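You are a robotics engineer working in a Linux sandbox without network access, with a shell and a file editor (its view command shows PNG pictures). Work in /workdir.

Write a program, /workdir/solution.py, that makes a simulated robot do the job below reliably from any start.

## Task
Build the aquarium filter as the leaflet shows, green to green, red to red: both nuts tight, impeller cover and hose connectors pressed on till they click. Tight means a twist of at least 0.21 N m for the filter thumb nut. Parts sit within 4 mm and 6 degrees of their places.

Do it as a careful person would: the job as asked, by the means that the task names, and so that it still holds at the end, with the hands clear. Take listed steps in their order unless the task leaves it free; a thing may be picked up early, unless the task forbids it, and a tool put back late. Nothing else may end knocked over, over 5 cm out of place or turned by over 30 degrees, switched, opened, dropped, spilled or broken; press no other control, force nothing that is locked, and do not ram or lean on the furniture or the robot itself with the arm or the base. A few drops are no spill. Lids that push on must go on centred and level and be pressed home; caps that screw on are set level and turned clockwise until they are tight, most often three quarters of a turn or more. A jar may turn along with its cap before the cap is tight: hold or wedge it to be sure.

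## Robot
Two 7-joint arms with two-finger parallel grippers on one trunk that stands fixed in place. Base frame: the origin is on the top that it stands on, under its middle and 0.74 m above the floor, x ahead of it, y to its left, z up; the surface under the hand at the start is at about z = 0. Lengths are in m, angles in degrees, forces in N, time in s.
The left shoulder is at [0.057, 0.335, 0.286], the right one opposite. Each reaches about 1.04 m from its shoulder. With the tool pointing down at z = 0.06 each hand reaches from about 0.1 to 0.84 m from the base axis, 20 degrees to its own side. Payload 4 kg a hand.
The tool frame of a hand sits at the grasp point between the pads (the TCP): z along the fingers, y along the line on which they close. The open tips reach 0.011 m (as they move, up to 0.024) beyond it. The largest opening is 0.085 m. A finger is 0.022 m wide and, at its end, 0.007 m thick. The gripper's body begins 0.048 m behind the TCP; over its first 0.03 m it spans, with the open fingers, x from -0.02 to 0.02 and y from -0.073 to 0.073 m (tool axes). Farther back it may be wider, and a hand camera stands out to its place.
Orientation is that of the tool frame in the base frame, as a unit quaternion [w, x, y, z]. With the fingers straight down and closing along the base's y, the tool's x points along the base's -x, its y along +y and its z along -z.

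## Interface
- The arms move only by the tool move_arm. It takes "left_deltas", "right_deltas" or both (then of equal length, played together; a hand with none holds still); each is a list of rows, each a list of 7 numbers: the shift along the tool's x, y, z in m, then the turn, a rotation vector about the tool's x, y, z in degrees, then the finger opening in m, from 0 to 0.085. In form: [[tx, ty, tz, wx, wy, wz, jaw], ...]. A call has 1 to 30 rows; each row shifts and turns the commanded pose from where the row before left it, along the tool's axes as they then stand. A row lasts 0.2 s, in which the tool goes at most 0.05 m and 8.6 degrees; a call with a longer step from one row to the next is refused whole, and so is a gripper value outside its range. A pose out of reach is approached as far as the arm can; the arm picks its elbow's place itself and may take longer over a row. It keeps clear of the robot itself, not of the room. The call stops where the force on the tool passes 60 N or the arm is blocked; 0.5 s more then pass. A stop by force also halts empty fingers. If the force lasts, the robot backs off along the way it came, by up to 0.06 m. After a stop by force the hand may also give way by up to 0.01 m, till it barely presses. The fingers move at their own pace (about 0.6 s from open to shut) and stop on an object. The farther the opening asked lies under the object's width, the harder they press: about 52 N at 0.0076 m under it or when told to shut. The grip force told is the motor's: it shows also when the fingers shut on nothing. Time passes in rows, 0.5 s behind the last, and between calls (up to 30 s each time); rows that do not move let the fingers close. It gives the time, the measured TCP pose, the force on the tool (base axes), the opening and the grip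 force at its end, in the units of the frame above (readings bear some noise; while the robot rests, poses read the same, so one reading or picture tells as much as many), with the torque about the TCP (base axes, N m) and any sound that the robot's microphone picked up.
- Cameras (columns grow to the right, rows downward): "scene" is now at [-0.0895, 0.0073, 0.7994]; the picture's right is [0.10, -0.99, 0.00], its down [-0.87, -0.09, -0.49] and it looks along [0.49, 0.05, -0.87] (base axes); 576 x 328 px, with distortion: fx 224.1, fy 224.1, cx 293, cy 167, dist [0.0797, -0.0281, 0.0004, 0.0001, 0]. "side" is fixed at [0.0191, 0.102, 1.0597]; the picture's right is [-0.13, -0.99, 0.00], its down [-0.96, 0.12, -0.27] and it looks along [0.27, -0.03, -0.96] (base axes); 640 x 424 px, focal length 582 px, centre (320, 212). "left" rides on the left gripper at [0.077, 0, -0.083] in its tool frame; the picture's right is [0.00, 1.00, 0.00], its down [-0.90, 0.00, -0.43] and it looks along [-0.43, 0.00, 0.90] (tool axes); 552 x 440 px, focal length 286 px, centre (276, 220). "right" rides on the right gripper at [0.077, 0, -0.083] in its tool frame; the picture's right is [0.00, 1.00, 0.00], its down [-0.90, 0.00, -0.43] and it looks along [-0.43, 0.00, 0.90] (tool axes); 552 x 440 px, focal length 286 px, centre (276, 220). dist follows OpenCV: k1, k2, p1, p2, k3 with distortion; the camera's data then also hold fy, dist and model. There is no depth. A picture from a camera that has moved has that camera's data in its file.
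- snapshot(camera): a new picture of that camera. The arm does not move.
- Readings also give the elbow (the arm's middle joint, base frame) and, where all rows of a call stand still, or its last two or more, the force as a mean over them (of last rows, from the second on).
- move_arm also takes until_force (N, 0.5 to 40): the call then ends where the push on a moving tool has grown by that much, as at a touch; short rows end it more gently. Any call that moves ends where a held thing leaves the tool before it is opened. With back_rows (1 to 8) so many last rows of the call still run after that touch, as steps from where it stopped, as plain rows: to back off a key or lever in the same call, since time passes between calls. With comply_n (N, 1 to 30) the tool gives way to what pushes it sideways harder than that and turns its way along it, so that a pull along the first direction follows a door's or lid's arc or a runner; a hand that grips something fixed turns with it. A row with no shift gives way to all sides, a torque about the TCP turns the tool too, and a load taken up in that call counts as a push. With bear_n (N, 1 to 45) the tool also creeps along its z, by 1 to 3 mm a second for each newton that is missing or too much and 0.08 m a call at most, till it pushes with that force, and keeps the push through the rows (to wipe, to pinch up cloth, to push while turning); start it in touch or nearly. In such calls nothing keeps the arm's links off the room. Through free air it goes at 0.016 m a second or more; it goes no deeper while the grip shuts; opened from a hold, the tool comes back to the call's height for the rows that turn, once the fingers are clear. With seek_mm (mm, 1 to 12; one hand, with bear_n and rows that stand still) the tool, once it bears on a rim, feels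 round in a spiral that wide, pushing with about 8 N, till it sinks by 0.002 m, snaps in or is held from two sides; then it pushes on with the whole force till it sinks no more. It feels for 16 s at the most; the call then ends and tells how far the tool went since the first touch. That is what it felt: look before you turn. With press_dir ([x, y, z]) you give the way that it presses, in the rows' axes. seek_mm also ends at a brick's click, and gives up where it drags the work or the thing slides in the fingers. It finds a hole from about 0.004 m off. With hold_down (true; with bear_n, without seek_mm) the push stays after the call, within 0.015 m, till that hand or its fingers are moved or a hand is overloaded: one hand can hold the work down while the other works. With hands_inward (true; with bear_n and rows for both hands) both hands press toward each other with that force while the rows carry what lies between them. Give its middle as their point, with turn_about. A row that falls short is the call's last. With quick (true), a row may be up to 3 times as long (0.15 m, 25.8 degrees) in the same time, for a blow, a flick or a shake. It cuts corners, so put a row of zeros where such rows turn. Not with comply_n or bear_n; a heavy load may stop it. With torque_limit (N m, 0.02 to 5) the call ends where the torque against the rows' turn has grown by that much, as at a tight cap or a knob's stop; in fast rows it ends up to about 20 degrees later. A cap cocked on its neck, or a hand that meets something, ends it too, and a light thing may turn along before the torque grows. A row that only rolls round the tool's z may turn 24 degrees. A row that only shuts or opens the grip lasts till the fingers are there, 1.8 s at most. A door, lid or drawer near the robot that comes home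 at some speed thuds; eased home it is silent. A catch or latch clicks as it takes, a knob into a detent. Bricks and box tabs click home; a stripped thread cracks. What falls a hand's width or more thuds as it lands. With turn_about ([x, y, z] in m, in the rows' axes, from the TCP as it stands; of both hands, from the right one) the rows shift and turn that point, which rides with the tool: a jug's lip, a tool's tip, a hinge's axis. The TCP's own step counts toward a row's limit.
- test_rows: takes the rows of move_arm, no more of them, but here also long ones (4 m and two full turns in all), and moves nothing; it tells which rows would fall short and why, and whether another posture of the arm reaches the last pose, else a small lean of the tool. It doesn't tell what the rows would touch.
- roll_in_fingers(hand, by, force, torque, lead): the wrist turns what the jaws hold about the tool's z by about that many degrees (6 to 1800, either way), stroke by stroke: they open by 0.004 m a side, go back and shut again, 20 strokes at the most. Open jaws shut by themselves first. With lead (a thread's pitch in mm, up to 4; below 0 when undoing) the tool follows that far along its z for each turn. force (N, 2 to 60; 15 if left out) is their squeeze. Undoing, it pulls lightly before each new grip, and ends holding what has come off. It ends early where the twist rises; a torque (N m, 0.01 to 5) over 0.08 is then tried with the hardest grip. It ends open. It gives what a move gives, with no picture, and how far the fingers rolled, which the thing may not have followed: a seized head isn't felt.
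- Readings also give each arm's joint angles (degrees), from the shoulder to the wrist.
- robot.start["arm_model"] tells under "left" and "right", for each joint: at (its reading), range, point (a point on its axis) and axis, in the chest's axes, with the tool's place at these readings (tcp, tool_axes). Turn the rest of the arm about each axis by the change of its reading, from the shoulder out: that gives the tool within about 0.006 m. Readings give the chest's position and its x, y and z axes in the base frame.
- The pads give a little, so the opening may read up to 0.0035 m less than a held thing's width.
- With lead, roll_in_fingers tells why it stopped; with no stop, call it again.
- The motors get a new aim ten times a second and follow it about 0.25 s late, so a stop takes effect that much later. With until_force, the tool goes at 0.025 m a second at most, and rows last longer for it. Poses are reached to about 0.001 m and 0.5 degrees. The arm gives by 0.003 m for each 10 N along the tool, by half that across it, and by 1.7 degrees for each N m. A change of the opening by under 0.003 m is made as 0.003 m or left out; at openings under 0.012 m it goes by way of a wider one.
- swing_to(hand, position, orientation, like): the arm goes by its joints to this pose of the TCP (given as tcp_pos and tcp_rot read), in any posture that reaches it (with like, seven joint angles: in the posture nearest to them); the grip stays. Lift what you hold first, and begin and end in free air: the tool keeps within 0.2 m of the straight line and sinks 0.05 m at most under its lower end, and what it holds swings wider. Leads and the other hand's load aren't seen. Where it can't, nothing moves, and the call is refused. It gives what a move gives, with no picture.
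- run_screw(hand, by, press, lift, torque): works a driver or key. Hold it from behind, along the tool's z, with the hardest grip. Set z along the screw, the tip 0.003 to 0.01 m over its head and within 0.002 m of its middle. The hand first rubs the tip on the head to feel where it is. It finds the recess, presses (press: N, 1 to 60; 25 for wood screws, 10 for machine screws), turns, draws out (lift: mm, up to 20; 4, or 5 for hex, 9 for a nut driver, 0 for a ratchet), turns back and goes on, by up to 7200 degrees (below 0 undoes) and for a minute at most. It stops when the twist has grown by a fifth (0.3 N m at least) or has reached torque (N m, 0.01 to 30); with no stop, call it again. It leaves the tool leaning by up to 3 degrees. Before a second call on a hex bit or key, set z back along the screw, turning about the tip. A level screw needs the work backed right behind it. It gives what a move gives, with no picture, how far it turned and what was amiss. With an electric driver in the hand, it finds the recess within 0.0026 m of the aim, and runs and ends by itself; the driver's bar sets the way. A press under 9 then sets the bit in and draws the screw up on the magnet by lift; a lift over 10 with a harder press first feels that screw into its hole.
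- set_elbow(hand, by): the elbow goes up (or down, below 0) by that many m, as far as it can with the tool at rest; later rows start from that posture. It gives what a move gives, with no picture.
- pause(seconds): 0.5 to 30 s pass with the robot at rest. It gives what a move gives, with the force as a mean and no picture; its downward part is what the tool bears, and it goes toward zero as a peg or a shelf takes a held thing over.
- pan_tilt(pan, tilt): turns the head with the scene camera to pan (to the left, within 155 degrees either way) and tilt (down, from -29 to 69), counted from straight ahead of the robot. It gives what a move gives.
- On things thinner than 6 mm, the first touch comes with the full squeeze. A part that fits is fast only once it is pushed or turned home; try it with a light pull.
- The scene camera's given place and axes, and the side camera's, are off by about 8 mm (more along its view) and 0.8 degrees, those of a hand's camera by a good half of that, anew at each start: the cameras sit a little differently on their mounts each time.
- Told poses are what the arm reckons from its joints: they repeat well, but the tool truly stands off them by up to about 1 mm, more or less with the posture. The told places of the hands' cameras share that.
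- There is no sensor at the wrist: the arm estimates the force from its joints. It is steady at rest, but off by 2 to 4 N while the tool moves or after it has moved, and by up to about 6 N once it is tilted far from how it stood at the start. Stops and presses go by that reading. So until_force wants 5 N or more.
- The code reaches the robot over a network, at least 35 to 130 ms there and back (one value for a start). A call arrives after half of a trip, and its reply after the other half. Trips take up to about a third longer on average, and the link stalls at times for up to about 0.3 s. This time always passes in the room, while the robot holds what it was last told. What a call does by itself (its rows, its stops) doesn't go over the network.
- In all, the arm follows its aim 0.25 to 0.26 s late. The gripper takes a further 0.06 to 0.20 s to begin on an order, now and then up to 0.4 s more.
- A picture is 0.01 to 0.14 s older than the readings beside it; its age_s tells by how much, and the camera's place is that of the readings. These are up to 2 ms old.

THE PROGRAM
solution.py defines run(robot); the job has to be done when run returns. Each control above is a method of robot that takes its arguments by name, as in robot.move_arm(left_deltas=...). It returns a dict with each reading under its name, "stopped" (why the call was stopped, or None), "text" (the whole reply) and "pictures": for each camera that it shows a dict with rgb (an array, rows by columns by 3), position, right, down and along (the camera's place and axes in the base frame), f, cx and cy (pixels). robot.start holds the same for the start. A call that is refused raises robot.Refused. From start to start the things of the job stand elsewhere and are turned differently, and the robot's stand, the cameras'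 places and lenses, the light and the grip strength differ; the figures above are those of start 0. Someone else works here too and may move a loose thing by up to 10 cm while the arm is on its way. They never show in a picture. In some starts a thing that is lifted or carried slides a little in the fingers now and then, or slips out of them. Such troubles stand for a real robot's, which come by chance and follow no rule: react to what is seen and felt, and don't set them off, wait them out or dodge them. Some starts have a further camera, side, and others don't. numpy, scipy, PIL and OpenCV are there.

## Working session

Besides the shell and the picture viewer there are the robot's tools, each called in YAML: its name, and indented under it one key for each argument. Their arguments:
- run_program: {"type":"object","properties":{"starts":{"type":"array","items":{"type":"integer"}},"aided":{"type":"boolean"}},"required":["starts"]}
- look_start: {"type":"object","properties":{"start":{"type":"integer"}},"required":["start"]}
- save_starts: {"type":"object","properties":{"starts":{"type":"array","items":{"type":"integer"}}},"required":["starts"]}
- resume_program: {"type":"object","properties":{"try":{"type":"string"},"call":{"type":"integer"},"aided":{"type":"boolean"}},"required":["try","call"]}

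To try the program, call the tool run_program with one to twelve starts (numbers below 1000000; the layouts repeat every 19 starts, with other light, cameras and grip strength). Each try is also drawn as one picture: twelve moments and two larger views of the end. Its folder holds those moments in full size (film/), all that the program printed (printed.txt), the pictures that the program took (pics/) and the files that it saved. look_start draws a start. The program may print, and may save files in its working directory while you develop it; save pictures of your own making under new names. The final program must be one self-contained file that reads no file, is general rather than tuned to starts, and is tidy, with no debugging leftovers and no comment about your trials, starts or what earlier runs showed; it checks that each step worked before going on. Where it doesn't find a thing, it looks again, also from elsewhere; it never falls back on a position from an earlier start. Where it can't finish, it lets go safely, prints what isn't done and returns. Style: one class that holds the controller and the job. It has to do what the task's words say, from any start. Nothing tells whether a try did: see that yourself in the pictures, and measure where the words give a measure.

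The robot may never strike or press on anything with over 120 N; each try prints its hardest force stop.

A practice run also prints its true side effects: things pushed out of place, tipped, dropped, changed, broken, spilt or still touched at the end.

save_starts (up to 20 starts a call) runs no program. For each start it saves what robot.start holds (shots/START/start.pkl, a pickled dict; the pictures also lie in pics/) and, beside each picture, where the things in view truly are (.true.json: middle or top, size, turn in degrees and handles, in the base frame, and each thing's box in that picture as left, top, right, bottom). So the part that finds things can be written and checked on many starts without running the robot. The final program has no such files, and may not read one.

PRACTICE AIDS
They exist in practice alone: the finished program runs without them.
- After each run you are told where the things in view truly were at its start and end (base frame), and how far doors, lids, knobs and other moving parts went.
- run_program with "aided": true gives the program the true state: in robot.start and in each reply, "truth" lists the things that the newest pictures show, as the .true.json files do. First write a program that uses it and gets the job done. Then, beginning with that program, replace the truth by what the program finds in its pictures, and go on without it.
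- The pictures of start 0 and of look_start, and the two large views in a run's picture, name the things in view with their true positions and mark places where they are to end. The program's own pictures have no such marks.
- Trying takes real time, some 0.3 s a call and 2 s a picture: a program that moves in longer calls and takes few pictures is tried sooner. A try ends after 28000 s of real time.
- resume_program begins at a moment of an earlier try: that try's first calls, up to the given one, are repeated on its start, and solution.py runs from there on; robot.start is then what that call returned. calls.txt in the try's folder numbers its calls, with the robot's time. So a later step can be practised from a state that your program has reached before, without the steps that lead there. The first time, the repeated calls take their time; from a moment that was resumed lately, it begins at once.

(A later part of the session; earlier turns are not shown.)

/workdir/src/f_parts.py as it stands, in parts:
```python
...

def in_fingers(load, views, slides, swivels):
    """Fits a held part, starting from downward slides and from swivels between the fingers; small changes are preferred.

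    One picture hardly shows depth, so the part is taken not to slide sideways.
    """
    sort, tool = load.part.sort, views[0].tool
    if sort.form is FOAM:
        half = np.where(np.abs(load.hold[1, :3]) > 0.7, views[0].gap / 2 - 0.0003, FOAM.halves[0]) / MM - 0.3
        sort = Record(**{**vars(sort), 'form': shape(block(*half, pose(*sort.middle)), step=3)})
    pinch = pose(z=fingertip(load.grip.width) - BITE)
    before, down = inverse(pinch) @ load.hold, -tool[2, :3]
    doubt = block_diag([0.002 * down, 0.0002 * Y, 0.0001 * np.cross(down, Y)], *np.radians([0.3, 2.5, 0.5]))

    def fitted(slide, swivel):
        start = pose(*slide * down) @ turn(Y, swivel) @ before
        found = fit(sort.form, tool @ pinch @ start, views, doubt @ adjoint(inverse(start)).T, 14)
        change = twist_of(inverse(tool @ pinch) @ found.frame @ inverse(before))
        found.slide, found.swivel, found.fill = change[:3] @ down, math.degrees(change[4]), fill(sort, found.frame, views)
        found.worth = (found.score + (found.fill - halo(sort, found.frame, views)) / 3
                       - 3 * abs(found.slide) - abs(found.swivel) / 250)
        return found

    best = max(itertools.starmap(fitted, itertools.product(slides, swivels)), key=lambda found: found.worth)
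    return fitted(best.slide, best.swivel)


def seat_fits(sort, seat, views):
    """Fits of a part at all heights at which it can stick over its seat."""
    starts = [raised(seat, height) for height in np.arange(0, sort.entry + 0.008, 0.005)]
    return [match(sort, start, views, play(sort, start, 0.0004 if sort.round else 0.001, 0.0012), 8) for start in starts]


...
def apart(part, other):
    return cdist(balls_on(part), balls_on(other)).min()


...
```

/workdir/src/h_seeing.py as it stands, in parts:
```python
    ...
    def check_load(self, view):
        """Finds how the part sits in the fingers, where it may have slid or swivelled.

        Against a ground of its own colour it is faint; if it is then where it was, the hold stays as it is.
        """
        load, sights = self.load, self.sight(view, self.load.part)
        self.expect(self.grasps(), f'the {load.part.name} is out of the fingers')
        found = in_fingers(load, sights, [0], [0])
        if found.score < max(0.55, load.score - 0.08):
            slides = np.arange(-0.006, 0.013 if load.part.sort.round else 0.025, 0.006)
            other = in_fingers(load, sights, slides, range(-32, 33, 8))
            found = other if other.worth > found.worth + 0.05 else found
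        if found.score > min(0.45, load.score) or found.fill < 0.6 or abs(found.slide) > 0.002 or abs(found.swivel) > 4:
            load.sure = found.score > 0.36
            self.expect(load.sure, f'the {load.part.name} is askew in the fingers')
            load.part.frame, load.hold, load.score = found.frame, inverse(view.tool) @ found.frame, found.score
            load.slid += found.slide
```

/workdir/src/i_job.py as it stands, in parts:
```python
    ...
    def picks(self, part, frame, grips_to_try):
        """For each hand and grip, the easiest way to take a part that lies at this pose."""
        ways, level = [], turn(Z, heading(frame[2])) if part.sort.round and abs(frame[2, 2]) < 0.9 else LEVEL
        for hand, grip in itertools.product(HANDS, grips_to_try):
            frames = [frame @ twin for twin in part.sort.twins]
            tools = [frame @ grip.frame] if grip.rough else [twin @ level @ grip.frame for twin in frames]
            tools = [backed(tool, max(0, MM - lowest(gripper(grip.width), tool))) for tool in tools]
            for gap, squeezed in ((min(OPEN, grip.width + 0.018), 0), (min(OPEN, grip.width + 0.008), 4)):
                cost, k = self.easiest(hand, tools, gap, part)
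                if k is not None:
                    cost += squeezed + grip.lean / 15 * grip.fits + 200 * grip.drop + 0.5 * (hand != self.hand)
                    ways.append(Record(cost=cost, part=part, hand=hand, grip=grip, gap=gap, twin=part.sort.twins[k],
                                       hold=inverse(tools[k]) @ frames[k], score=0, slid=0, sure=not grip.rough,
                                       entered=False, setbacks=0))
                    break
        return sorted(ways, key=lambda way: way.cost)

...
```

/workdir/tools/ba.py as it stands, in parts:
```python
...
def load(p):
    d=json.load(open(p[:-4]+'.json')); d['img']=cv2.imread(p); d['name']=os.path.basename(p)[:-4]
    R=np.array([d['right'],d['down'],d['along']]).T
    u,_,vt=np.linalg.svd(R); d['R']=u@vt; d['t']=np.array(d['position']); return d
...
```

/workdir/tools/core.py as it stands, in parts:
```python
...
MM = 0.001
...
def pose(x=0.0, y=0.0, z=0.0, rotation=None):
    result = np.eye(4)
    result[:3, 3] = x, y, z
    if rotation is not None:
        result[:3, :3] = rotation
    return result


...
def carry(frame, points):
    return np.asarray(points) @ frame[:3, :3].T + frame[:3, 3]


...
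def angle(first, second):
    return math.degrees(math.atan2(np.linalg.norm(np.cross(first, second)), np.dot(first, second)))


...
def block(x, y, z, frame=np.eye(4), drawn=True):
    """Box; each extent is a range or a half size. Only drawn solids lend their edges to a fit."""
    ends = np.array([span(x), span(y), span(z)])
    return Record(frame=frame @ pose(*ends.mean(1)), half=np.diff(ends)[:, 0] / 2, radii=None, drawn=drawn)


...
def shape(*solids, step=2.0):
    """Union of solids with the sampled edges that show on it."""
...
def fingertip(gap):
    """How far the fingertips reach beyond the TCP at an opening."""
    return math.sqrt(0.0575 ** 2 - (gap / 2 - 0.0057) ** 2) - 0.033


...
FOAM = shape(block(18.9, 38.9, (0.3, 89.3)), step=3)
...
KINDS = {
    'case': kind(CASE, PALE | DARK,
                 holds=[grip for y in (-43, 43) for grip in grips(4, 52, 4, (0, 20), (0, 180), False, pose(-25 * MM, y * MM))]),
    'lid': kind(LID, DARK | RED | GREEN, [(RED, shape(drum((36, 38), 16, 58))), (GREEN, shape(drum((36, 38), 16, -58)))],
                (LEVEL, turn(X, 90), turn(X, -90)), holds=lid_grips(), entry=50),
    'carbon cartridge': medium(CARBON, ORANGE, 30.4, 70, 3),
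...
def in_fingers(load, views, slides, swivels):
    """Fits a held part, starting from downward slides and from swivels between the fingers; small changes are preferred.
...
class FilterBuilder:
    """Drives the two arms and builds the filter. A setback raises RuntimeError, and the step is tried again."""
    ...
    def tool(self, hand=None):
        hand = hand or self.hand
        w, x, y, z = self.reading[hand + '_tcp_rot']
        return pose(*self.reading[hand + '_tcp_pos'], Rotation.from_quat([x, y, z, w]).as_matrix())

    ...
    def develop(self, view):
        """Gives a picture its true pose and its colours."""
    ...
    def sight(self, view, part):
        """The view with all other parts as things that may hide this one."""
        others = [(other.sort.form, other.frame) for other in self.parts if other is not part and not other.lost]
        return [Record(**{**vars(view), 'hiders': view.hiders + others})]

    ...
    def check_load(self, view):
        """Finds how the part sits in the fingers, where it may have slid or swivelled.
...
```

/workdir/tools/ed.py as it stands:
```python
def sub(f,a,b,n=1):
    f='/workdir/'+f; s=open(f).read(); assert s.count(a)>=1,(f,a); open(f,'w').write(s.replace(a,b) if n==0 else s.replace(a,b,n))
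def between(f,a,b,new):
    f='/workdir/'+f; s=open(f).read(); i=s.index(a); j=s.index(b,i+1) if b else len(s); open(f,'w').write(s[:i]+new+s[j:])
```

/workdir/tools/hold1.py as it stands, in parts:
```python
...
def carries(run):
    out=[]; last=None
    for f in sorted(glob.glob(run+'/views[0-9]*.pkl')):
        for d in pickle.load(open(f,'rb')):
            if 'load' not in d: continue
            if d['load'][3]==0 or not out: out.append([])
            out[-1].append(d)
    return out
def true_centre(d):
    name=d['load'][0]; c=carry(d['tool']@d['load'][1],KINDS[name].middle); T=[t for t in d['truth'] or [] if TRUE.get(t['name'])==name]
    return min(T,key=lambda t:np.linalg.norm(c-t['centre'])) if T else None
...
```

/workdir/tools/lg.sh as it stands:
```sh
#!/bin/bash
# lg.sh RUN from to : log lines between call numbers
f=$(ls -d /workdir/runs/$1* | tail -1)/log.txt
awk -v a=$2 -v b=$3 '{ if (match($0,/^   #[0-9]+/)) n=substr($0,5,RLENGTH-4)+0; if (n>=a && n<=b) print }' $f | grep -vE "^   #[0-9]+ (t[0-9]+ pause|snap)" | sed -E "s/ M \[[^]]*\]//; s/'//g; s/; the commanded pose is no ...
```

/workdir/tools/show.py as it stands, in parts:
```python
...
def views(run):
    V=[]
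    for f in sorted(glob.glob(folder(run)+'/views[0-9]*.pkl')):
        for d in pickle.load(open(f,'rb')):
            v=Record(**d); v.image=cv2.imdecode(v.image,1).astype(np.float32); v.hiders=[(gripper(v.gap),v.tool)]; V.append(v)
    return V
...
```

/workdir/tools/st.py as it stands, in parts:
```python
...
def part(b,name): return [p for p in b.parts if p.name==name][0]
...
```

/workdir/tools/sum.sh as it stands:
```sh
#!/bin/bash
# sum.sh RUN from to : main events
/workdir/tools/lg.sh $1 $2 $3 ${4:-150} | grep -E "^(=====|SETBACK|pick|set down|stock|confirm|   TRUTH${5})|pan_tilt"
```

```bash
cd /workdir/tools && export OMP_NUM_THREADS=1 && cat hold1.py | head -40 && cat > hold5.py <<'E'
# near vs wide in-hand fits on logged foam/carbon/grid carries, starting from the previous result
from hold1 import *
for run in sorted(sum([glob.glob('/workdir/runs/%s*'%a) for a in sys.argv[1:]],[])):
    st=pickle.load(open(run+'/state.pkl','rb')); b=FilterBuilder(Record(start=st['start'])); b.cameras=st['cameras']; b.grasps=lambda:True
    for C in carries(run):
        name,hold,grip,_=C[0]['load']; part=Record(name=name,sort=KINDS[name],frame=None,lost=False); L=b.load=Record(part=part,hold=hold,grip=grip,score=0,slid=0,hand=C[0]['hand'])
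        if part.sort.round: continue
        for i,d in enumerate(C):
            t=true_centre(d)
            if 'held' not in d or not t: continue
            v=Record(**d); v.image=cv2.imdecode(v.image,1).astype(np.float32); b.parts=[part]+[Record(name=n,sort=KINDS[n],frame=f,lost=False) for n,f in v.others]; b.develop(v)
            E=lambda f:(carry(f,part.sort.middle)-t['centre'])@v.tool[:3,:3]/MM
            S=b.sight(v,part); a=in_fingers(L,S,[0],[0])
            if a.score<max(.55,L.score-.08):
                w=in_fingers(L,S,np.arange(-.006,.025,.006),range(-32,33,8))
                if w.worth>a.worth+.02:
                    f=lambda x:'e(%.0f %.0f) s%.2f f%.2f w%.2f sl%.0f sw%.0f'%(*E(x.frame)[[0,2]],x.score,x.fill,x.worth,x.slide/MM,x.swivel)
                    print(run[-3:],name[:5],'#%d'%v.n,'was %.2f'%L.score,'| near',f(a),'| wide',f(w),flush=True)
            try: b.check_load(v)
            except RuntimeError: print('  askew',run[-3:],name,v.n,'%.2f'%a.score,a.count)
E
time python3 hold5.py 030 027 026
```

```text
# true pose of held parts in the tool frame over successive checks; caches the load views
from lib import *
import show
_src=open('/workdir/dev/base.py').read(); exec(_src[_src.index('def fmt('):_src.index('class Spy')])
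def carries(run):
    out=[]; last=None
    for f in sorted(glob.glob(run+'/views[0-9]*.pkl')):
        for d in pickle.load(open(f,'rb')):
            if 'load' not in d: continue
            if d['load'][3]==0 or not out: out.append([])
            out[-1].append(d)
    return out
def true_centre(d):
    name=d['load'][0]; c=carry(d['tool']@d['load'][1],KINDS[name].middle); T=[t for t in d['truth'] or [] if TRUE.get(t['name'])==name]
    return min(T,key=lambda t:np.linalg.norm(c-t['centre'])) if T else None
if __name__=='__main__':
  first={}
  for run in sorted(glob.glob('/workdir/runs/01[78]*')+glob.glob('/workdir/runs/02[12]*')):
    for C in carries(run):
        name,hold=C[0]['load'][:2]; nominal=carry(hold,KINDS[name].middle); rows=[]
        for d in C:
            t=true_centre(d)
            if t and 'held' in d: rows.append((d['n'],(carry(inverse(d['tool']),t['centre'])-nominal)/MM,t['tilt'],(carry(inverse(d['tool'])@d['held'],KINDS[name].middle)-nominal)/MM))
        if not rows: continue
        first.setdefault((name,C[0]['load'][2].fits),[]).append(np.r_[rows[0][1],rows[-1][3]-rows[-1][1]])
        if max(np.abs(r[1]).max() for r in rows)>3.2: print(run[-8:],name,'lean',C[0]['load'][2].lean,' '.join('#%d(%.1f %.1f %.1f|%d)'%(r[0],*r[1],r[2]) for r in rows))
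  for k,v in sorted(first.items()):
    v=np.array(v); print(k,len(v),'true-nominal',np.median(v,0)[:3].round(1),(1.48*np.median(abs(v-np.median(v,0)),0))[:3].round(1),' fit-true',np.median(v,0)[3:].round(1),(1.48*np.median(abs(v-np.median(v,0)),0))[3:].round(1))
113 black #268 was 0.45 | near e(0 1) s0.35 f0.97 w0.53 sl-0 sw2 | wide e(-1 2) s0.41 f0.99 w0.60 sl0 sw-0
120 black #268 was 0.76 | near e(-1 -0) s0.66 f0.94 w0.83 sl-0 sw-0 | wide e(-1 -0) s0.69 f0.94 w0.86 sl-0 sw-0
154 black #312 was 0.00 | near e(-1 -22) s0.36 f0.89 w0.57 sl3 sw1 | wide e(-1 1) s0.73 f0.99 w0.93 sl26 sw0
154 black #320 was 0.73 | near e(-17 13) s0.20 f0.99 w0.29 sl2 sw2 | wide e(1 -1) s0.42 f0.92 w0.56 sl-8 sw21
154 black #323 was 0.42 | near e(1 23) s0.07 f0.99 w0.10 sl-2 sw2 | wide e(28 17) s0.49 f0.78 w0.49 sl13 sw36
155 black #270 was 0.62 | near e(-1 1) s0.50 f0.99 w0.69 sl-0 sw-0 | wide e(4 0) s0.56 f0.94 w0.75 sl-1 sw7
  askew 156 black foam 349 0.34 100.11662608747446
  askew 156 black foam 352 0.34 107.15507996949054
163 blue  #364 was 0.00 | near e(0 -27) s0.37 f0.81 w0.58 sl-2 sw3 | wide e(3 -1) s0.55 f0.92 w0.76 sl24 sw5
163 blue  #369 was 0.55 | near e(-17 15) s0.30 f0.99 w0.39 sl8 sw1 | wide e(2 -1) s0.61 f0.91 w0.82 sl-3 sw22
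164 black #271 was 0.00 | near e(-2 -22) s0.33 f0.90 w0.49 sl3 sw2 | wide e(-1 1) s0.69 f0.99 w0.88 sl27 sw1
165 carbo #351 was 0.76 | near e(-1 -6) s0.64 f0.57 w0.80 sl-1 sw-0 | wide e(-1 2) s0.77 f0.64 w0.96 sl7 sw-0
real	1m17.992s
user	1m15.915s
sys	0m1.588s
```

```bash
cd /workdir/tools && export OMP_NUM_THREADS=1 && ls -d ../runs/030*156* && python3 show.py 030_start156 2 1.0 349 -349; cd ..; tools/sum.sh 030_start156 345 356 170 "|load" | head -20
```

```text
../runs/030_start156
load black foam score 0.61 fill 0.99 n 106 tries 1 change (0.00 -0.09 1.11 | -0.24 0.78 -0.13) ERR 0.2 0.4 -1.7 tilt 1/0
load black foam score 0.62 fill 0.99 n 108 tries 1 change (0.08 -0.04 -0.07 | -0.09 0.07 -0.01) ERR 0.4 1.3 -1.7 tilt 1/0
   TRUTH #357 black filter foam now [0.272, -0.025, 0.051] 88.0 0 was [0.408, 0.116, 0.045]
```

View /workdir/view/a.png

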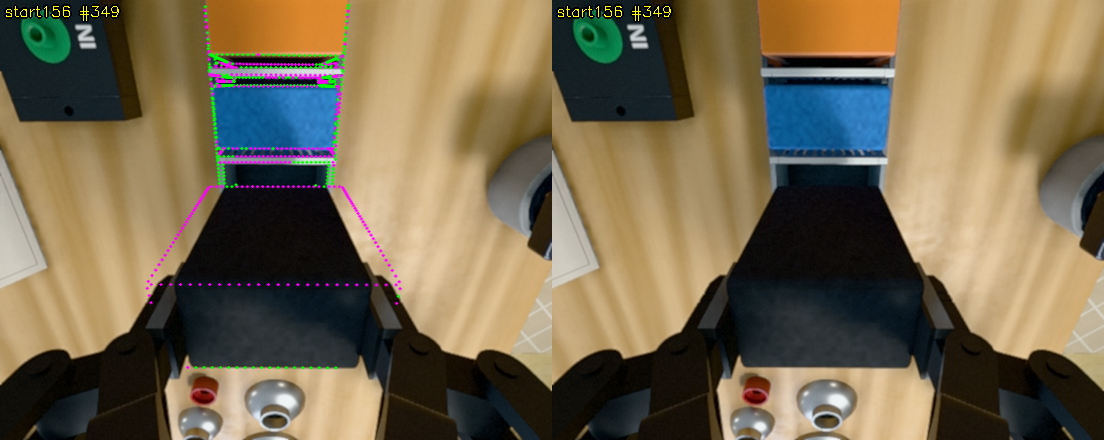

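```bash
cd /workdir && cat src/c_fit.py | sed -n 1,140p; grep -n "FOAM" src/*.py data/src030/f_parts.py | head -20; cat tools/lib.py
```

```text
# ---------------------------------------------------------------- fitting shapes to pictures

def project(view, points):
    local = carry(inverse(view.frame), points)
    depth = np.maximum(local[..., 2:], 1e-4)
    return local[..., :2] / depth * view.focal + view.centre


def sample(image, pixels, outside=0.0):
    """Bilinear values of an image at an array of (column, row) places."""
    flat = pixels.reshape(-1, pixels.shape[-2], 2).astype(np.float32)
    values = cv2.remap(image, flat, None, cv2.INTER_LINEAR, borderValue=(outside,) * 3)
    return values.reshape(pixels.shape[:-1] + image.shape[2:])


def visible(view, points):
    """Which points lie inside the picture with nothing known in front of them."""
    pixels, eye, middle = project(view, points), view.frame[:3, 3], points.mean(0)
    shown = ((pixels > 4) & (pixels < 2 * view.centre - 4)).all(1)
    sight = np.linspace(eye, middle, 30)
    for form, frame in view.hiders:
        back = inverse(frame)
        near = carry(back, sight)
        off = np.maximum(form.corners.min(0) - near, near - form.corners.max(0)).max(1).min()
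        if shown.any() and off < np.ptp(points, axis=0).max():
            shown[shown] = ~hidden(form, carry(back, points[shown]), carry(back, eye), 0.5 * MM)
    return shown


def probe(form, frame, view, reach):
    """Looks across each visible edge of a posed shape for edges in the picture.

    Gives how far (pixels) each edge point moves across its edge for a twist of the shape in its own
    frame, and for each half pixel up to the reach the weight and exact offset of a picture edge.
    A crease between two faces in view often shows no contrast, so it has half the share of an outline.
    """
    to_camera = inverse(view.frame) @ frame
    edges = edges_from(form, inverse(to_camera)[:3, 3])
    edges = edges[visible(view, carry(frame, edges[:, 0]))]
    if not len(edges):
        return None
    pixels, local = project(view, carry(frame, edges[:, 0])), carry(to_camera, edges[:, 0])
    lens = np.concatenate([np.broadcast_to(np.eye(2), (len(local), 2, 2)), -local[:, :2, None] / local[:, 2:, None]], 2)
    lens = lens * view.focal / local[:, 2:, None] @ to_camera[:3, :3]
    along = (lens @ np.cross(edges[:, 1], edges[:, 2])[..., None])[..., 0]
    length = np.linalg.norm(along, axis=1, keepdims=True) + 1e-9
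    along /= length
    across = along[:, ::-1] * (1, -1)
    shift = np.einsum('ni,nij->nj', across, lens)
    crease = np.einsum('nij,nj->ni', edges[:, 1:] @ to_camera[:3, :3].T, local).max(1) < -0.03 * local[:, 2]
    offsets = np.arange(-reach - 1, reach + 1.1, 0.5)
    line = pixels[:, None] + offsets[:, None] * across[:, None]
    profile = sum(sample(view.image, line + step * along[:, None]) for step in (-1, 0, 1)) / 3
    slope = np.linalg.norm(profile[:, 2:] - profile[:, :-2], axis=2)
    before, here, after = slope[:, :-2], slope[:, 1:-1], slope[:, 2:]
    peak = (here > before) & (here >= after)
    exact = offsets[2:-2] + np.where(peak, 0.25 * (before - after) / np.minimum(before + after - 2 * here, -1e-6), 0)
    return Record(moves=np.c_[shift, np.cross(edges[:, 0], shift)], across=across, offset=exact, pixels=pixels,
                  weight=peak * here ** 2 / (here ** 2 + EDGE_CONTRAST ** 2),
                  share=np.minimum(1, length[:, 0] * form.step / 3) * np.where(crease, 0.5, 1))


def search(probed, moves, reach):
    """Step, in units of its own spread, that lays the most edge points on picture edges."""
    rng = np.random.default_rng(0)
    pick = rng.permutation(len(moves))[:500]
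    moves, share, weight = np.float32(moves[pick]), probed.share[pick], np.float32(probed.weight[pick])

    def rate(steps, blur):
        bell = np.exp(-0.5 * (np.arange(-8, 9) / 2 / blur) ** 2, dtype=np.float32)
        padded = np.pad(weight, ((0, 0), (8, 8)))
        field = np.max([value * padded[:, k:k + weight.shape[1]] for k, value in enumerate(bell)], 0)
        field[:, [0, -1]] = field.mean()
        bins = np.clip(2 * (np.float32(steps) @ moves.T + reach) + 0.5, 0, field.shape[1] - 1).astype(np.int32)
        return field[np.arange(len(moves)), bins] @ share / share.sum() - 0.004 * (steps ** 2).sum(-1)

    steps, seeds = 1.2 * rng.normal(size=(2500, moves.shape[1])), []
    steps = steps[np.argsort(-rate(steps, 1.8))]
    while len(seeds) < 12 and len(steps):
        seeds.append(steps[0])
        steps = steps[np.linalg.norm((steps - steps[0]) * np.std(moves, 0), axis=1) > 1.5]
    best = np.array(seeds)
    for blur, size in ((1.4, 0.35), (1.0, 0.17), (0.7, 0.08)):
        trials = best[:, None] + size * rng.normal(size=(len(best), 80, moves.shape[1]))
        trials[:, 0] = best
        scores = rate(trials, blur)
        best = trials[np.arange(len(best)), scores.argmax(1)]
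    return best[scores.max(1).argmax()]


def settle(moves, probed, so_far, widths):
    """Least squares step to the nearest picture edges, and how well each edge point then agrees."""
    step, so_far = np.zeros(moves.shape[1]), np.pad(so_far, (0, moves.shape[1] - len(so_far)))
    for width in widths:
        near = probed.weight * np.exp(-0.5 * ((probed.offset - (moves @ step)[:, None]) / width) ** 2)
        total = near.sum(1)
        weight = probed.share * total / (total + 0.15)
        aim = (near * probed.offset).sum(1) / (total + 1e-9)
        step = np.linalg.solve((moves.T * weight) @ moves + np.eye(len(step)), moves.T @ (weight * aim) - so_far)
    return step, near.max(1)


def merge(probes):
    return Record(**{key: np.concatenate([getattr(one, key) for one in probes])
                     for key in ('moves', 'offset', 'weight', 'share')})


def fit(form, frame, views, freedom, reach=12):
    """Moves a shape onto its edges in the views, which may each be a little off the others.

    The rows of freedom are the twists, in the shape's frame, that it may make, each as large as it is unsure.
    Gives the pose, the share of the edges that agree, and how many edge points were in view.
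    """
    so_far = np.zeros(len(freedom))
    for widths in (None, (1.5, 1.2, 1.0), (1.0, 0.8, 0.7, 0.7)):
        placed = frame @ nudge(so_far @ freedom)
        probes = list(filter(None, (probe(form, placed, view, 4 if widths else reach) for view in views)))
        if not probes:
            return Record(frame=frame, score=0.0, count=0)
        probed = merge(probes)
        moves = probed.moves @ freedom.T
        if widths:
            slack = VIEW_SLACK * (len(probes) > 1) * block_diag(*[one.across for one in probes])
            step, agree = settle(np.c_[moves, slack], probed, so_far, widths)
        else:
            step = search(probed, moves, reach)
        so_far = so_far + step[:len(so_far)]
    return Record(frame=frame @ nudge(so_far @ freedom), score=agree @ probed.share / probed.share.sum(), count=probed.share.sum())


def loose(frame, shift, spin, lift=0.0, tip=0.0):
    """Freedom of a thing on a level top: shift and lift in m, spin and tip in degrees."""
    sizes = np.array([shift, shift, lift, *np.radians([tip, tip, spin])])
    return (np.kron(np.eye(2), frame[:3, :3]) * sizes[:, None])[sizes > 0]
src/b_models.py:46:FOAM = shape(block(18.9, 38.9, (0.3, 89.3)), step=3)
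src/f_parts.py:88:    'blue foam': medium(FOAM, BLUE, 38.8, 66, 20),
src/f_parts.py:89:    'black foam': medium(FOAM, DARK, 38.8, 66, 20),
src/f_parts.py:125:    if sort.form is FOAM:
src/f_parts.py:126:        half = np.where(np.abs(load.hold[1, :3]) > 0.7, views[0].gap / 2 - 0.0003, FOAM.halves[0]) / MM - 0.3
src/i_job.py:195:        self.expect(part.sort.form is not FOAM, f'the {part.name} catches')
data/src030/f_parts.py:88:    'blue foam': medium(FOAM, BLUE, 38.8, 66, 20),
data/src030/f_parts.py:89:    'black foam': medium(FOAM, DARK, 38.8, 66, 20),
data/src030/f_parts.py:125:    if sort.form is FOAM:
data/src030/f_parts.py:126:        half = np.where(np.abs(load.hold[1, :3]) > 0.7, views[0].gap / 2, FOAM.halves[0]) / MM
import glob,os,sys,pickle,json
sys.path.insert(0,'/workdir/tools')
from montage import montage
SRC=''.join(open(f).read() for f in sorted(glob.glob('/workdir/src/[a-y]_*.py')))
if open('/workdir/tools/core.py').read()!=SRC: open('/workdir/tools/core.%d'%os.getpid(),'w').write(SRC); os.rename('/workdir/tools/core.%d'%os.getpid(),'/workdir/tools/core.py')
from core import *
import core
def draw(view,items,scale=2,crop=None,gain=1.3,hiders=True):
    im=np.clip(view.image[...,::-1],0,255)/255.; im=(255*im**(1/gain)).astype(np.uint8)
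    pts=[]
    for form,frame in items:
        p=probe(form,frame,view,view.hiders if hiders else [],2)
        if p is not None: pts.append((p.pixels,(p.weight*(np.abs(p.offset)<0.8)).max(1)))
    x0,y0,x1,y1=0,0,im.shape[1],im.shape[0]
    if crop and pts:
        a=np.concatenate([p for p,_ in pts]); c=(a.min(0)+a.max(0))/2; h=max(a.max(0)-a.min(0))/2+12
        x0,y0=c-h; scale=crop/(2*h); size=(crop,crop)
    else: size=(int(x1*scale),int(y1*scale))
    im=cv2.warpAffine(im,np.array([[scale,0,-x0*scale],[0,scale,-y0*scale]]),size,flags=cv2.INTER_CUBIC)
    for p,w in pts:
        for q,k in zip(p,w): cv2.circle(im,tuple(np.rint((q-[x0,y0])*scale*16).astype(int)),16,(0,255,0) if k>0.4 else (255,0,255),-1,cv2.LINE_AA,4)
    return im
```

```bash
cd /workdir/tools && export OMP_NUM_THREADS=1 && cat > t.py <<'E'
# best half-width of the held foam against the gap, over logged carries
from hold1 import *
rows={}
for run in sorted(glob.glob('/workdir/runs/030*')+glob.glob('/workdir/runs/027*')):
    st=pickle.load(open(run+'/state.pkl','rb')); b=FilterBuilder(Record(start=st['start'])); b.cameras=st['cameras']; b.grasps=lambda:True
    for C in carries(run):
        name,hold,grip,_=C[0]['load']; part=Record(name=name,sort=KINDS[name],frame=None,lost=False); L=b.load=Record(part=part,hold=hold,grip=grip,score=0,slid=0,hand=C[0]['hand'])
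        if 'foam' not in name: continue
        for d in C[:3:2]:
            t=true_centre(d)
            if 'held' not in d or not t: continue
            v=Record(**d); v.image=cv2.imdecode(v.image,1).astype(np.float32); b.parts=[part]+[Record(name=n,sort=KINDS[n],frame=f,lost=False) for n,f in v.others]; b.develop(v)
            out=[]
            for dg in (-1.2,-.6,0,.6,1.2,1.8,2.4):
                S=b.sight(v,part); S[0].gap=v.gap+dg*MM; a=in_fingers(L,S,[0],[0]); out.append(a.score)
            print(run[-3:],name[:4],v.n,'lean',grip.lean,'gap %.1f'%(v.gap/MM),' '.join('%.2f'%s for s in out))
E
python3 t.py
```

```text
119 blue 233 lean 15 gap 60.0 0.79 0.89 0.74 0.50 0.45 0.45 0.42
119 blue 241 lean 15 gap 60.0 0.73 0.79 0.66 0.53 0.62 0.60 0.44
119 blac 271 lean 0 gap 60.0 0.63 0.72 0.77 0.68 0.55 0.55 0.48
119 blac 279 lean 0 gap 60.0 0.61 0.66 0.74 0.69 0.55 0.52 0.50
120 blue 232 lean 0 gap 58.0 0.50 0.60 0.76 0.83 0.72 0.60 0.51
120 blue 240 lean 0 gap 58.0 0.52 0.54 0.71 0.85 0.77 0.59 0.63
120 blac 263 lean 0 gap 58.4 0.50 0.67 0.76 0.84 0.64 0.59 0.51
120 blac 271 lean 0 gap 58.4 0.51 0.57 0.69 0.69 0.56 0.51 0.45
121 blue 237 lean 0 gap 59.2 0.46 0.55 0.69 0.76 0.63 0.54 0.38
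121 blue 245 lean 0 gap 59.2 0.48 0.58 0.71 0.75 0.62 0.49 0.56
121 blac 272 lean 0 gap 60.0 0.53 0.67 0.77 0.83 0.68 0.59 0.45
121 blac 280 lean 0 gap 60.0 0.50 0.49 0.62 0.70 0.57 0.53 0.48
122 blue 304 lean 0 gap 59.8 0.43 0.52 0.68 0.81 0.74 0.55 0.47
122 blue 312 lean 0 gap 59.8 0.41 0.55 0.71 0.81 0.47 0.43 0.62
122 blac 365 lean 15 gap 60.5 0.65 0.69 0.71 0.81 0.73 0.62 0.60
122 blac 373 lean 15 gap 60.5 0.56 0.62 0.65 0.67 0.65 0.60 0.50
128 blue 303 lean 0 gap 59.2 0.52 0.71 0.83 0.79 0.58 0.43 0.60
128 blue 311 lean 0 gap 59.2 0.47 0.64 0.78 0.80 0.63 0.47 0.59
128 blac 335 lean 45 gap 29.1 0.55 0.64 0.67 0.78 0.57 0.51 0.48
128 blac 363 lean 0 gap 60.4 0.50 0.69 0.74 0.72 0.51 0.55 0.58
128 blac 371 lean 0 gap 60.4 0.43 0.58 0.70 0.73 0.58 0.47 0.53
152 blue 236 lean 0 gap 60.8 0.49 0.66 0.78 0.78 0.58 0.53 0.60
152 blue 244 lean 0 gap 60.8 0.47 0.59 0.75 0.79 0.62 0.49 0.46
152 blac 268 lean 0 gap 60.8 0.45 0.57 0.73 0.80 0.64 0.64 0.59
152 blac 276 lean 0 gap 60.8 0.49 0.50 0.60 0.67 0.56 0.51 0.48
153 blue 231 lean 0 gap 59.6 0.51 0.60 0.72 0.76 0.63 0.49 0.42
153 blue 239 lean 0 gap 59.6 0.57 0.68 0.75 0.74 0.56 0.44 0.55
153 blac 263 lean 15 gap 59.6 0.60 0.69 0.83 0.75 0.61 0.62 0.48
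153 blac 271 lean 15 gap 59.6 0.49 0.66 0.78 0.74 0.50 0.59 0.47
154 blue 274 lean 15 gap 60.1 0.61 0.78 0.72 0.54 0.48 0.55 0.50
154 blue 286 lean 15 gap 60.1 0.70 0.76 0.64 0.47 0.55 0.53 0.52
154 blac 312 lean 0 gap 60.5 0.28 0.29 0.36 0.37 0.37 0.35 0.37
154 blac 323 lean 0 gap 60.5 0.19 0.19 0.19 0.21 0.21 0.22 0.25
154 blac 435 lean 0 gap 60.1 0.51 0.65 0.73 0.73 0.52 0.60 0.56
154 blac 443 lean 0 gap 60.1 0.58 0.62 0.67 0.69 0.54 0.58 0.41
155 blue 234 lean 0 gap 59.1 0.54 0.65 0.78 0.88 0.78 0.65 0.49
155 blue 242 lean 0 gap 59.1 0.58 0.69 0.72 0.82 0.74 0.54 0.46
155 blac 265 lean 15 gap 59.7 0.51 0.53 0.62 0.67 0.71 0.75 0.76
155 blac 273 lean 15 gap 59.7 0.42 0.45 0.52 0.58 0.62 0.62 0.64
156 blue 315 lean 0 gap 60.5 0.68 0.68 0.61 0.52 0.28 0.37 0.31
156 blue 323 lean 0 gap 60.5 0.66 0.69 0.63 0.49 0.50 0.50 0.49
156 blac 349 lean 0 gap 60.5 0.28 0.30 0.34 0.42 0.60 0.66 0.63
157 blue 233 lean 15 gap 59.5 0.51 0.68 0.84 0.81 0.66 0.60 0.51
157 blue 241 lean 15 gap 59.5 0.55 0.64 0.81 0.81 0.64 0.59 0.61
157 blac 270 lean 0 gap 60.0 0.56 0.63 0.71 0.79 0.64 0.50 0.44
157 blac 278 lean 0 gap 60.0 0.52 0.58 0.62 0.77 0.59 0.50 0.41
160 blue 284 lean 0 gap 59.3 0.47 0.52 0.57 0.71 0.73 0.61 0.58
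160 blue 292 lean 0 gap 59.3 0.45 0.51 0.60 0.66 0.68 0.58 0.50
160 blac 315 lean 15 gap 60.1 0.72 0.80 0.65 0.52 0.57 0.47 0.44
160 blac 357 lean 90 gap 28.9 0.36 0.46 0.58 0.57 0.57 0.62 0.47
160 blac 383 lean 60 gap 28.9 0.61 0.64 0.76 0.89 0.86 0.73 0.56
160 blac 413 lean 0 gap 59.7 0.55 0.65 0.71 0.80 0.62 0.52 0.54
160 blac 421 lean 0 gap 59.7 0.49 0.48 0.65 0.77 0.72 0.55 0.50
163 blue 364 lean 0 gap 59.2 0.38 0.37 0.37 0.45 0.49 0.53 0.44
163 blue 372 lean 0 gap 59.2 0.26 0.26 0.25 0.20 0.26 0.26 0.25
163 blac 402 lean 0 gap 59.9 0.54 0.66 0.74 0.80 0.64 0.58 0.56
163 blac 410 lean 0 gap 59.9 0.42 0.51 0.60 0.66 0.55 0.40 0.46
164 blue 238 lean 0 gap 59.7 0.64 0.71 0.62 0.56 0.46 0.42 0.36
164 blue 246 lean 0 gap 59.7 0.52 0.68 0.74 0.66 0.51 0.43 0.54
164 blac 271 lean 0 gap 60.0 0.37 0.30 0.33 0.38 0.44 0.44 0.39
164 blac 279 lean 0 gap 60.0 0.35 0.42 0.35 0.41 0.45 0.47 0.30
165 blue 377 lean 0 gap 60.4 0.61 0.67 0.62 0.56 0.48 0.35 0.36
165 blue 385 lean 0 gap 60.4 0.61 0.67 0.66 0.58 0.41 0.34 0.52
165 blac 408 lean 0 gap 60.4 0.61 0.69 0.69 0.54 0.39 0.52 0.51
165 blac 416 lean 0 gap 60.4 0.52 0.58 0.57 0.51 0.37 0.38 0.36
168 blue 239 lean 0 gap 60.1 0.47 0.56 0.64 0.73 0.76 0.57 0.50
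168 blue 247 lean 0 gap 60.1 0.47 0.57 0.66 0.72 0.78 0.61 0.51
168 blac 271 lean 0 gap 59.7 0.51 0.55 0.63 0.71 0.65 0.58 0.54
168 blac 279 lean 0 gap 59.7 0.39 0.45 0.51 0.58 0.58 0.48 0.35
169 blue 237 lean 0 gap 60.1 0.54 0.64 0.72 0.77 0.75 0.51 0.41
169 blue 245 lean 0 gap 60.1 0.67 0.71 0.73 0.73 0.82 0.74 0.46
169 blac 268 lean 0 gap 60.5 0.52 0.62 0.69 0.79 0.76 0.56 0.53
169 blac 276 lean 0 gap 60.5 0.48 0.51 0.61 0.72 0.70 0.56 0.44
```

```bash
cd /workdir/tools && export OMP_NUM_THREADS=1 && cat > e.py <<'E'
from ed import *
between('src/f_parts.py','def in_fingers(','    pinch = pose(z=fingertip(load.grip.width)','''def squeezed(foam, hold, gap):
    """The kind of a foam while it is held between fingers this far apart."""
    half = np.where(np.abs(hold[1, :3]) > 0.7, gap / 2, FOAM.halves[0]) / MM - 0.3
    return Record(**{**vars(foam), 'form': shape(block(*half, pose(*foam.middle)), step=3)})


def in_fingers(load, views, slides, swivels):
    """Fits a held part, starting from downward slides and from swivels between the fingers; small changes are preferred.

    One picture hardly shows depth, so the part is taken not to slide sideways.
    """
    sorts, tool = [load.part.sort], views[0].tool
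    if load.part.sort.form is FOAM:
        sorts = [squeezed(load.part.sort, load.hold, views[0].gap + more * MM) for more in (0, -1.2, 1.2)]
''')
sub('src/f_parts.py','    def fitted(slide, swivel):','    def fitted(sort, slide, swivel):')
between('src/f_parts.py','    best = max(itertools.starmap(fitted','\n\ndef seat_fits','''    best = max(itertools.starmap(fitted, itertools.product(sorts[:1], slides, swivels)), key=lambda found: found.worth)
    return max((fitted(sort, best.slide, best.swivel) for sort in sorts), key=lambda found: found.worth)
''')
sub('src/h_seeing.py','''            slides = np.arange(-0.006, 0.013 if load.part.sort.round else 0.025, 0.006)
            other = in_fingers(load, sights, slides, range(-32, 33, 8))
            found = other if other.worth > found.worth + 0.05 else found''','''            farthest, margin = (0.013, 0.05) if load.part.sort.round else (0.025, 0.1)
            other = in_fingers(load, sights, np.arange(-0.006, farthest, 0.006), range(-32, 33, 8))
            found = other if other.worth > found.worth + margin else found''')
sub('src/i_job.py','for gap, squeezed in (','for gap, tight in (')
sub('src/i_job.py','cost += squeezed +','cost += tight +')
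E
python3 e.py; cat > t.py <<'E'
from hold1 import *
R=[]
for run in sorted(glob.glob('/workdir/runs/030*')+glob.glob('/workdir/runs/027*')):
    st=pickle.load(open(run+'/state.pkl','rb')); b=FilterBuilder(Record(start=st['start'])); b.cameras=st['cameras']; b.grasps=lambda:True
    for C in carries(run):
        name,hold,grip,_=C[0]['load']; part=Record(name=name,sort=KINDS[name],frame=None,lost=False); L=b.load=Record(part=part,hold=hold,grip=grip,score=0,slid=0,hand=C[0]['hand'])
        if 'foam' not in name or not grip.fits: continue
        e=None
        for d in C:
            t=true_centre(d)
            if 'held' not in d or not t: continue
            v=Record(**d); v.image=cv2.imdecode(v.image,1).astype(np.float32); b.parts=[part]+[Record(name=n,sort=KINDS[n],frame=f,lost=False) for n,f in v.others]; b.develop(v)
            try: b.check_load(v)
            except RuntimeError: print('askew',run[-3:],v.n)
            e=np.r_[(carry(part.frame,part.sort.middle)-t['centre'])@v.tool[:3,:3]/MM,L.score,angle(part.frame[:3,2],Z)-t['tilt']]
            if L.slid>.013: print('slid',run[-3:],v.n); e=None; break
        if e is not None: R.append(e)
R=np.array(R); print(len(R),'mean',R.mean(0).round(2),'sd',R.std(0).round(2),'min',R.min(0).round(2),'max',R.max(0).round(2))
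E
python3 t.py
```

```text
slid 154 312
slid 163 364
slid 164 271
33 mean [-0.08 -0.04 -0.07  0.73  0.31] sd [0.79 0.43 1.06 0.07 0.91] min [-1.66 -0.8  -2.78  0.57 -0.8 ] max [1.66 1.07 3.72 0.85 4.47]
```

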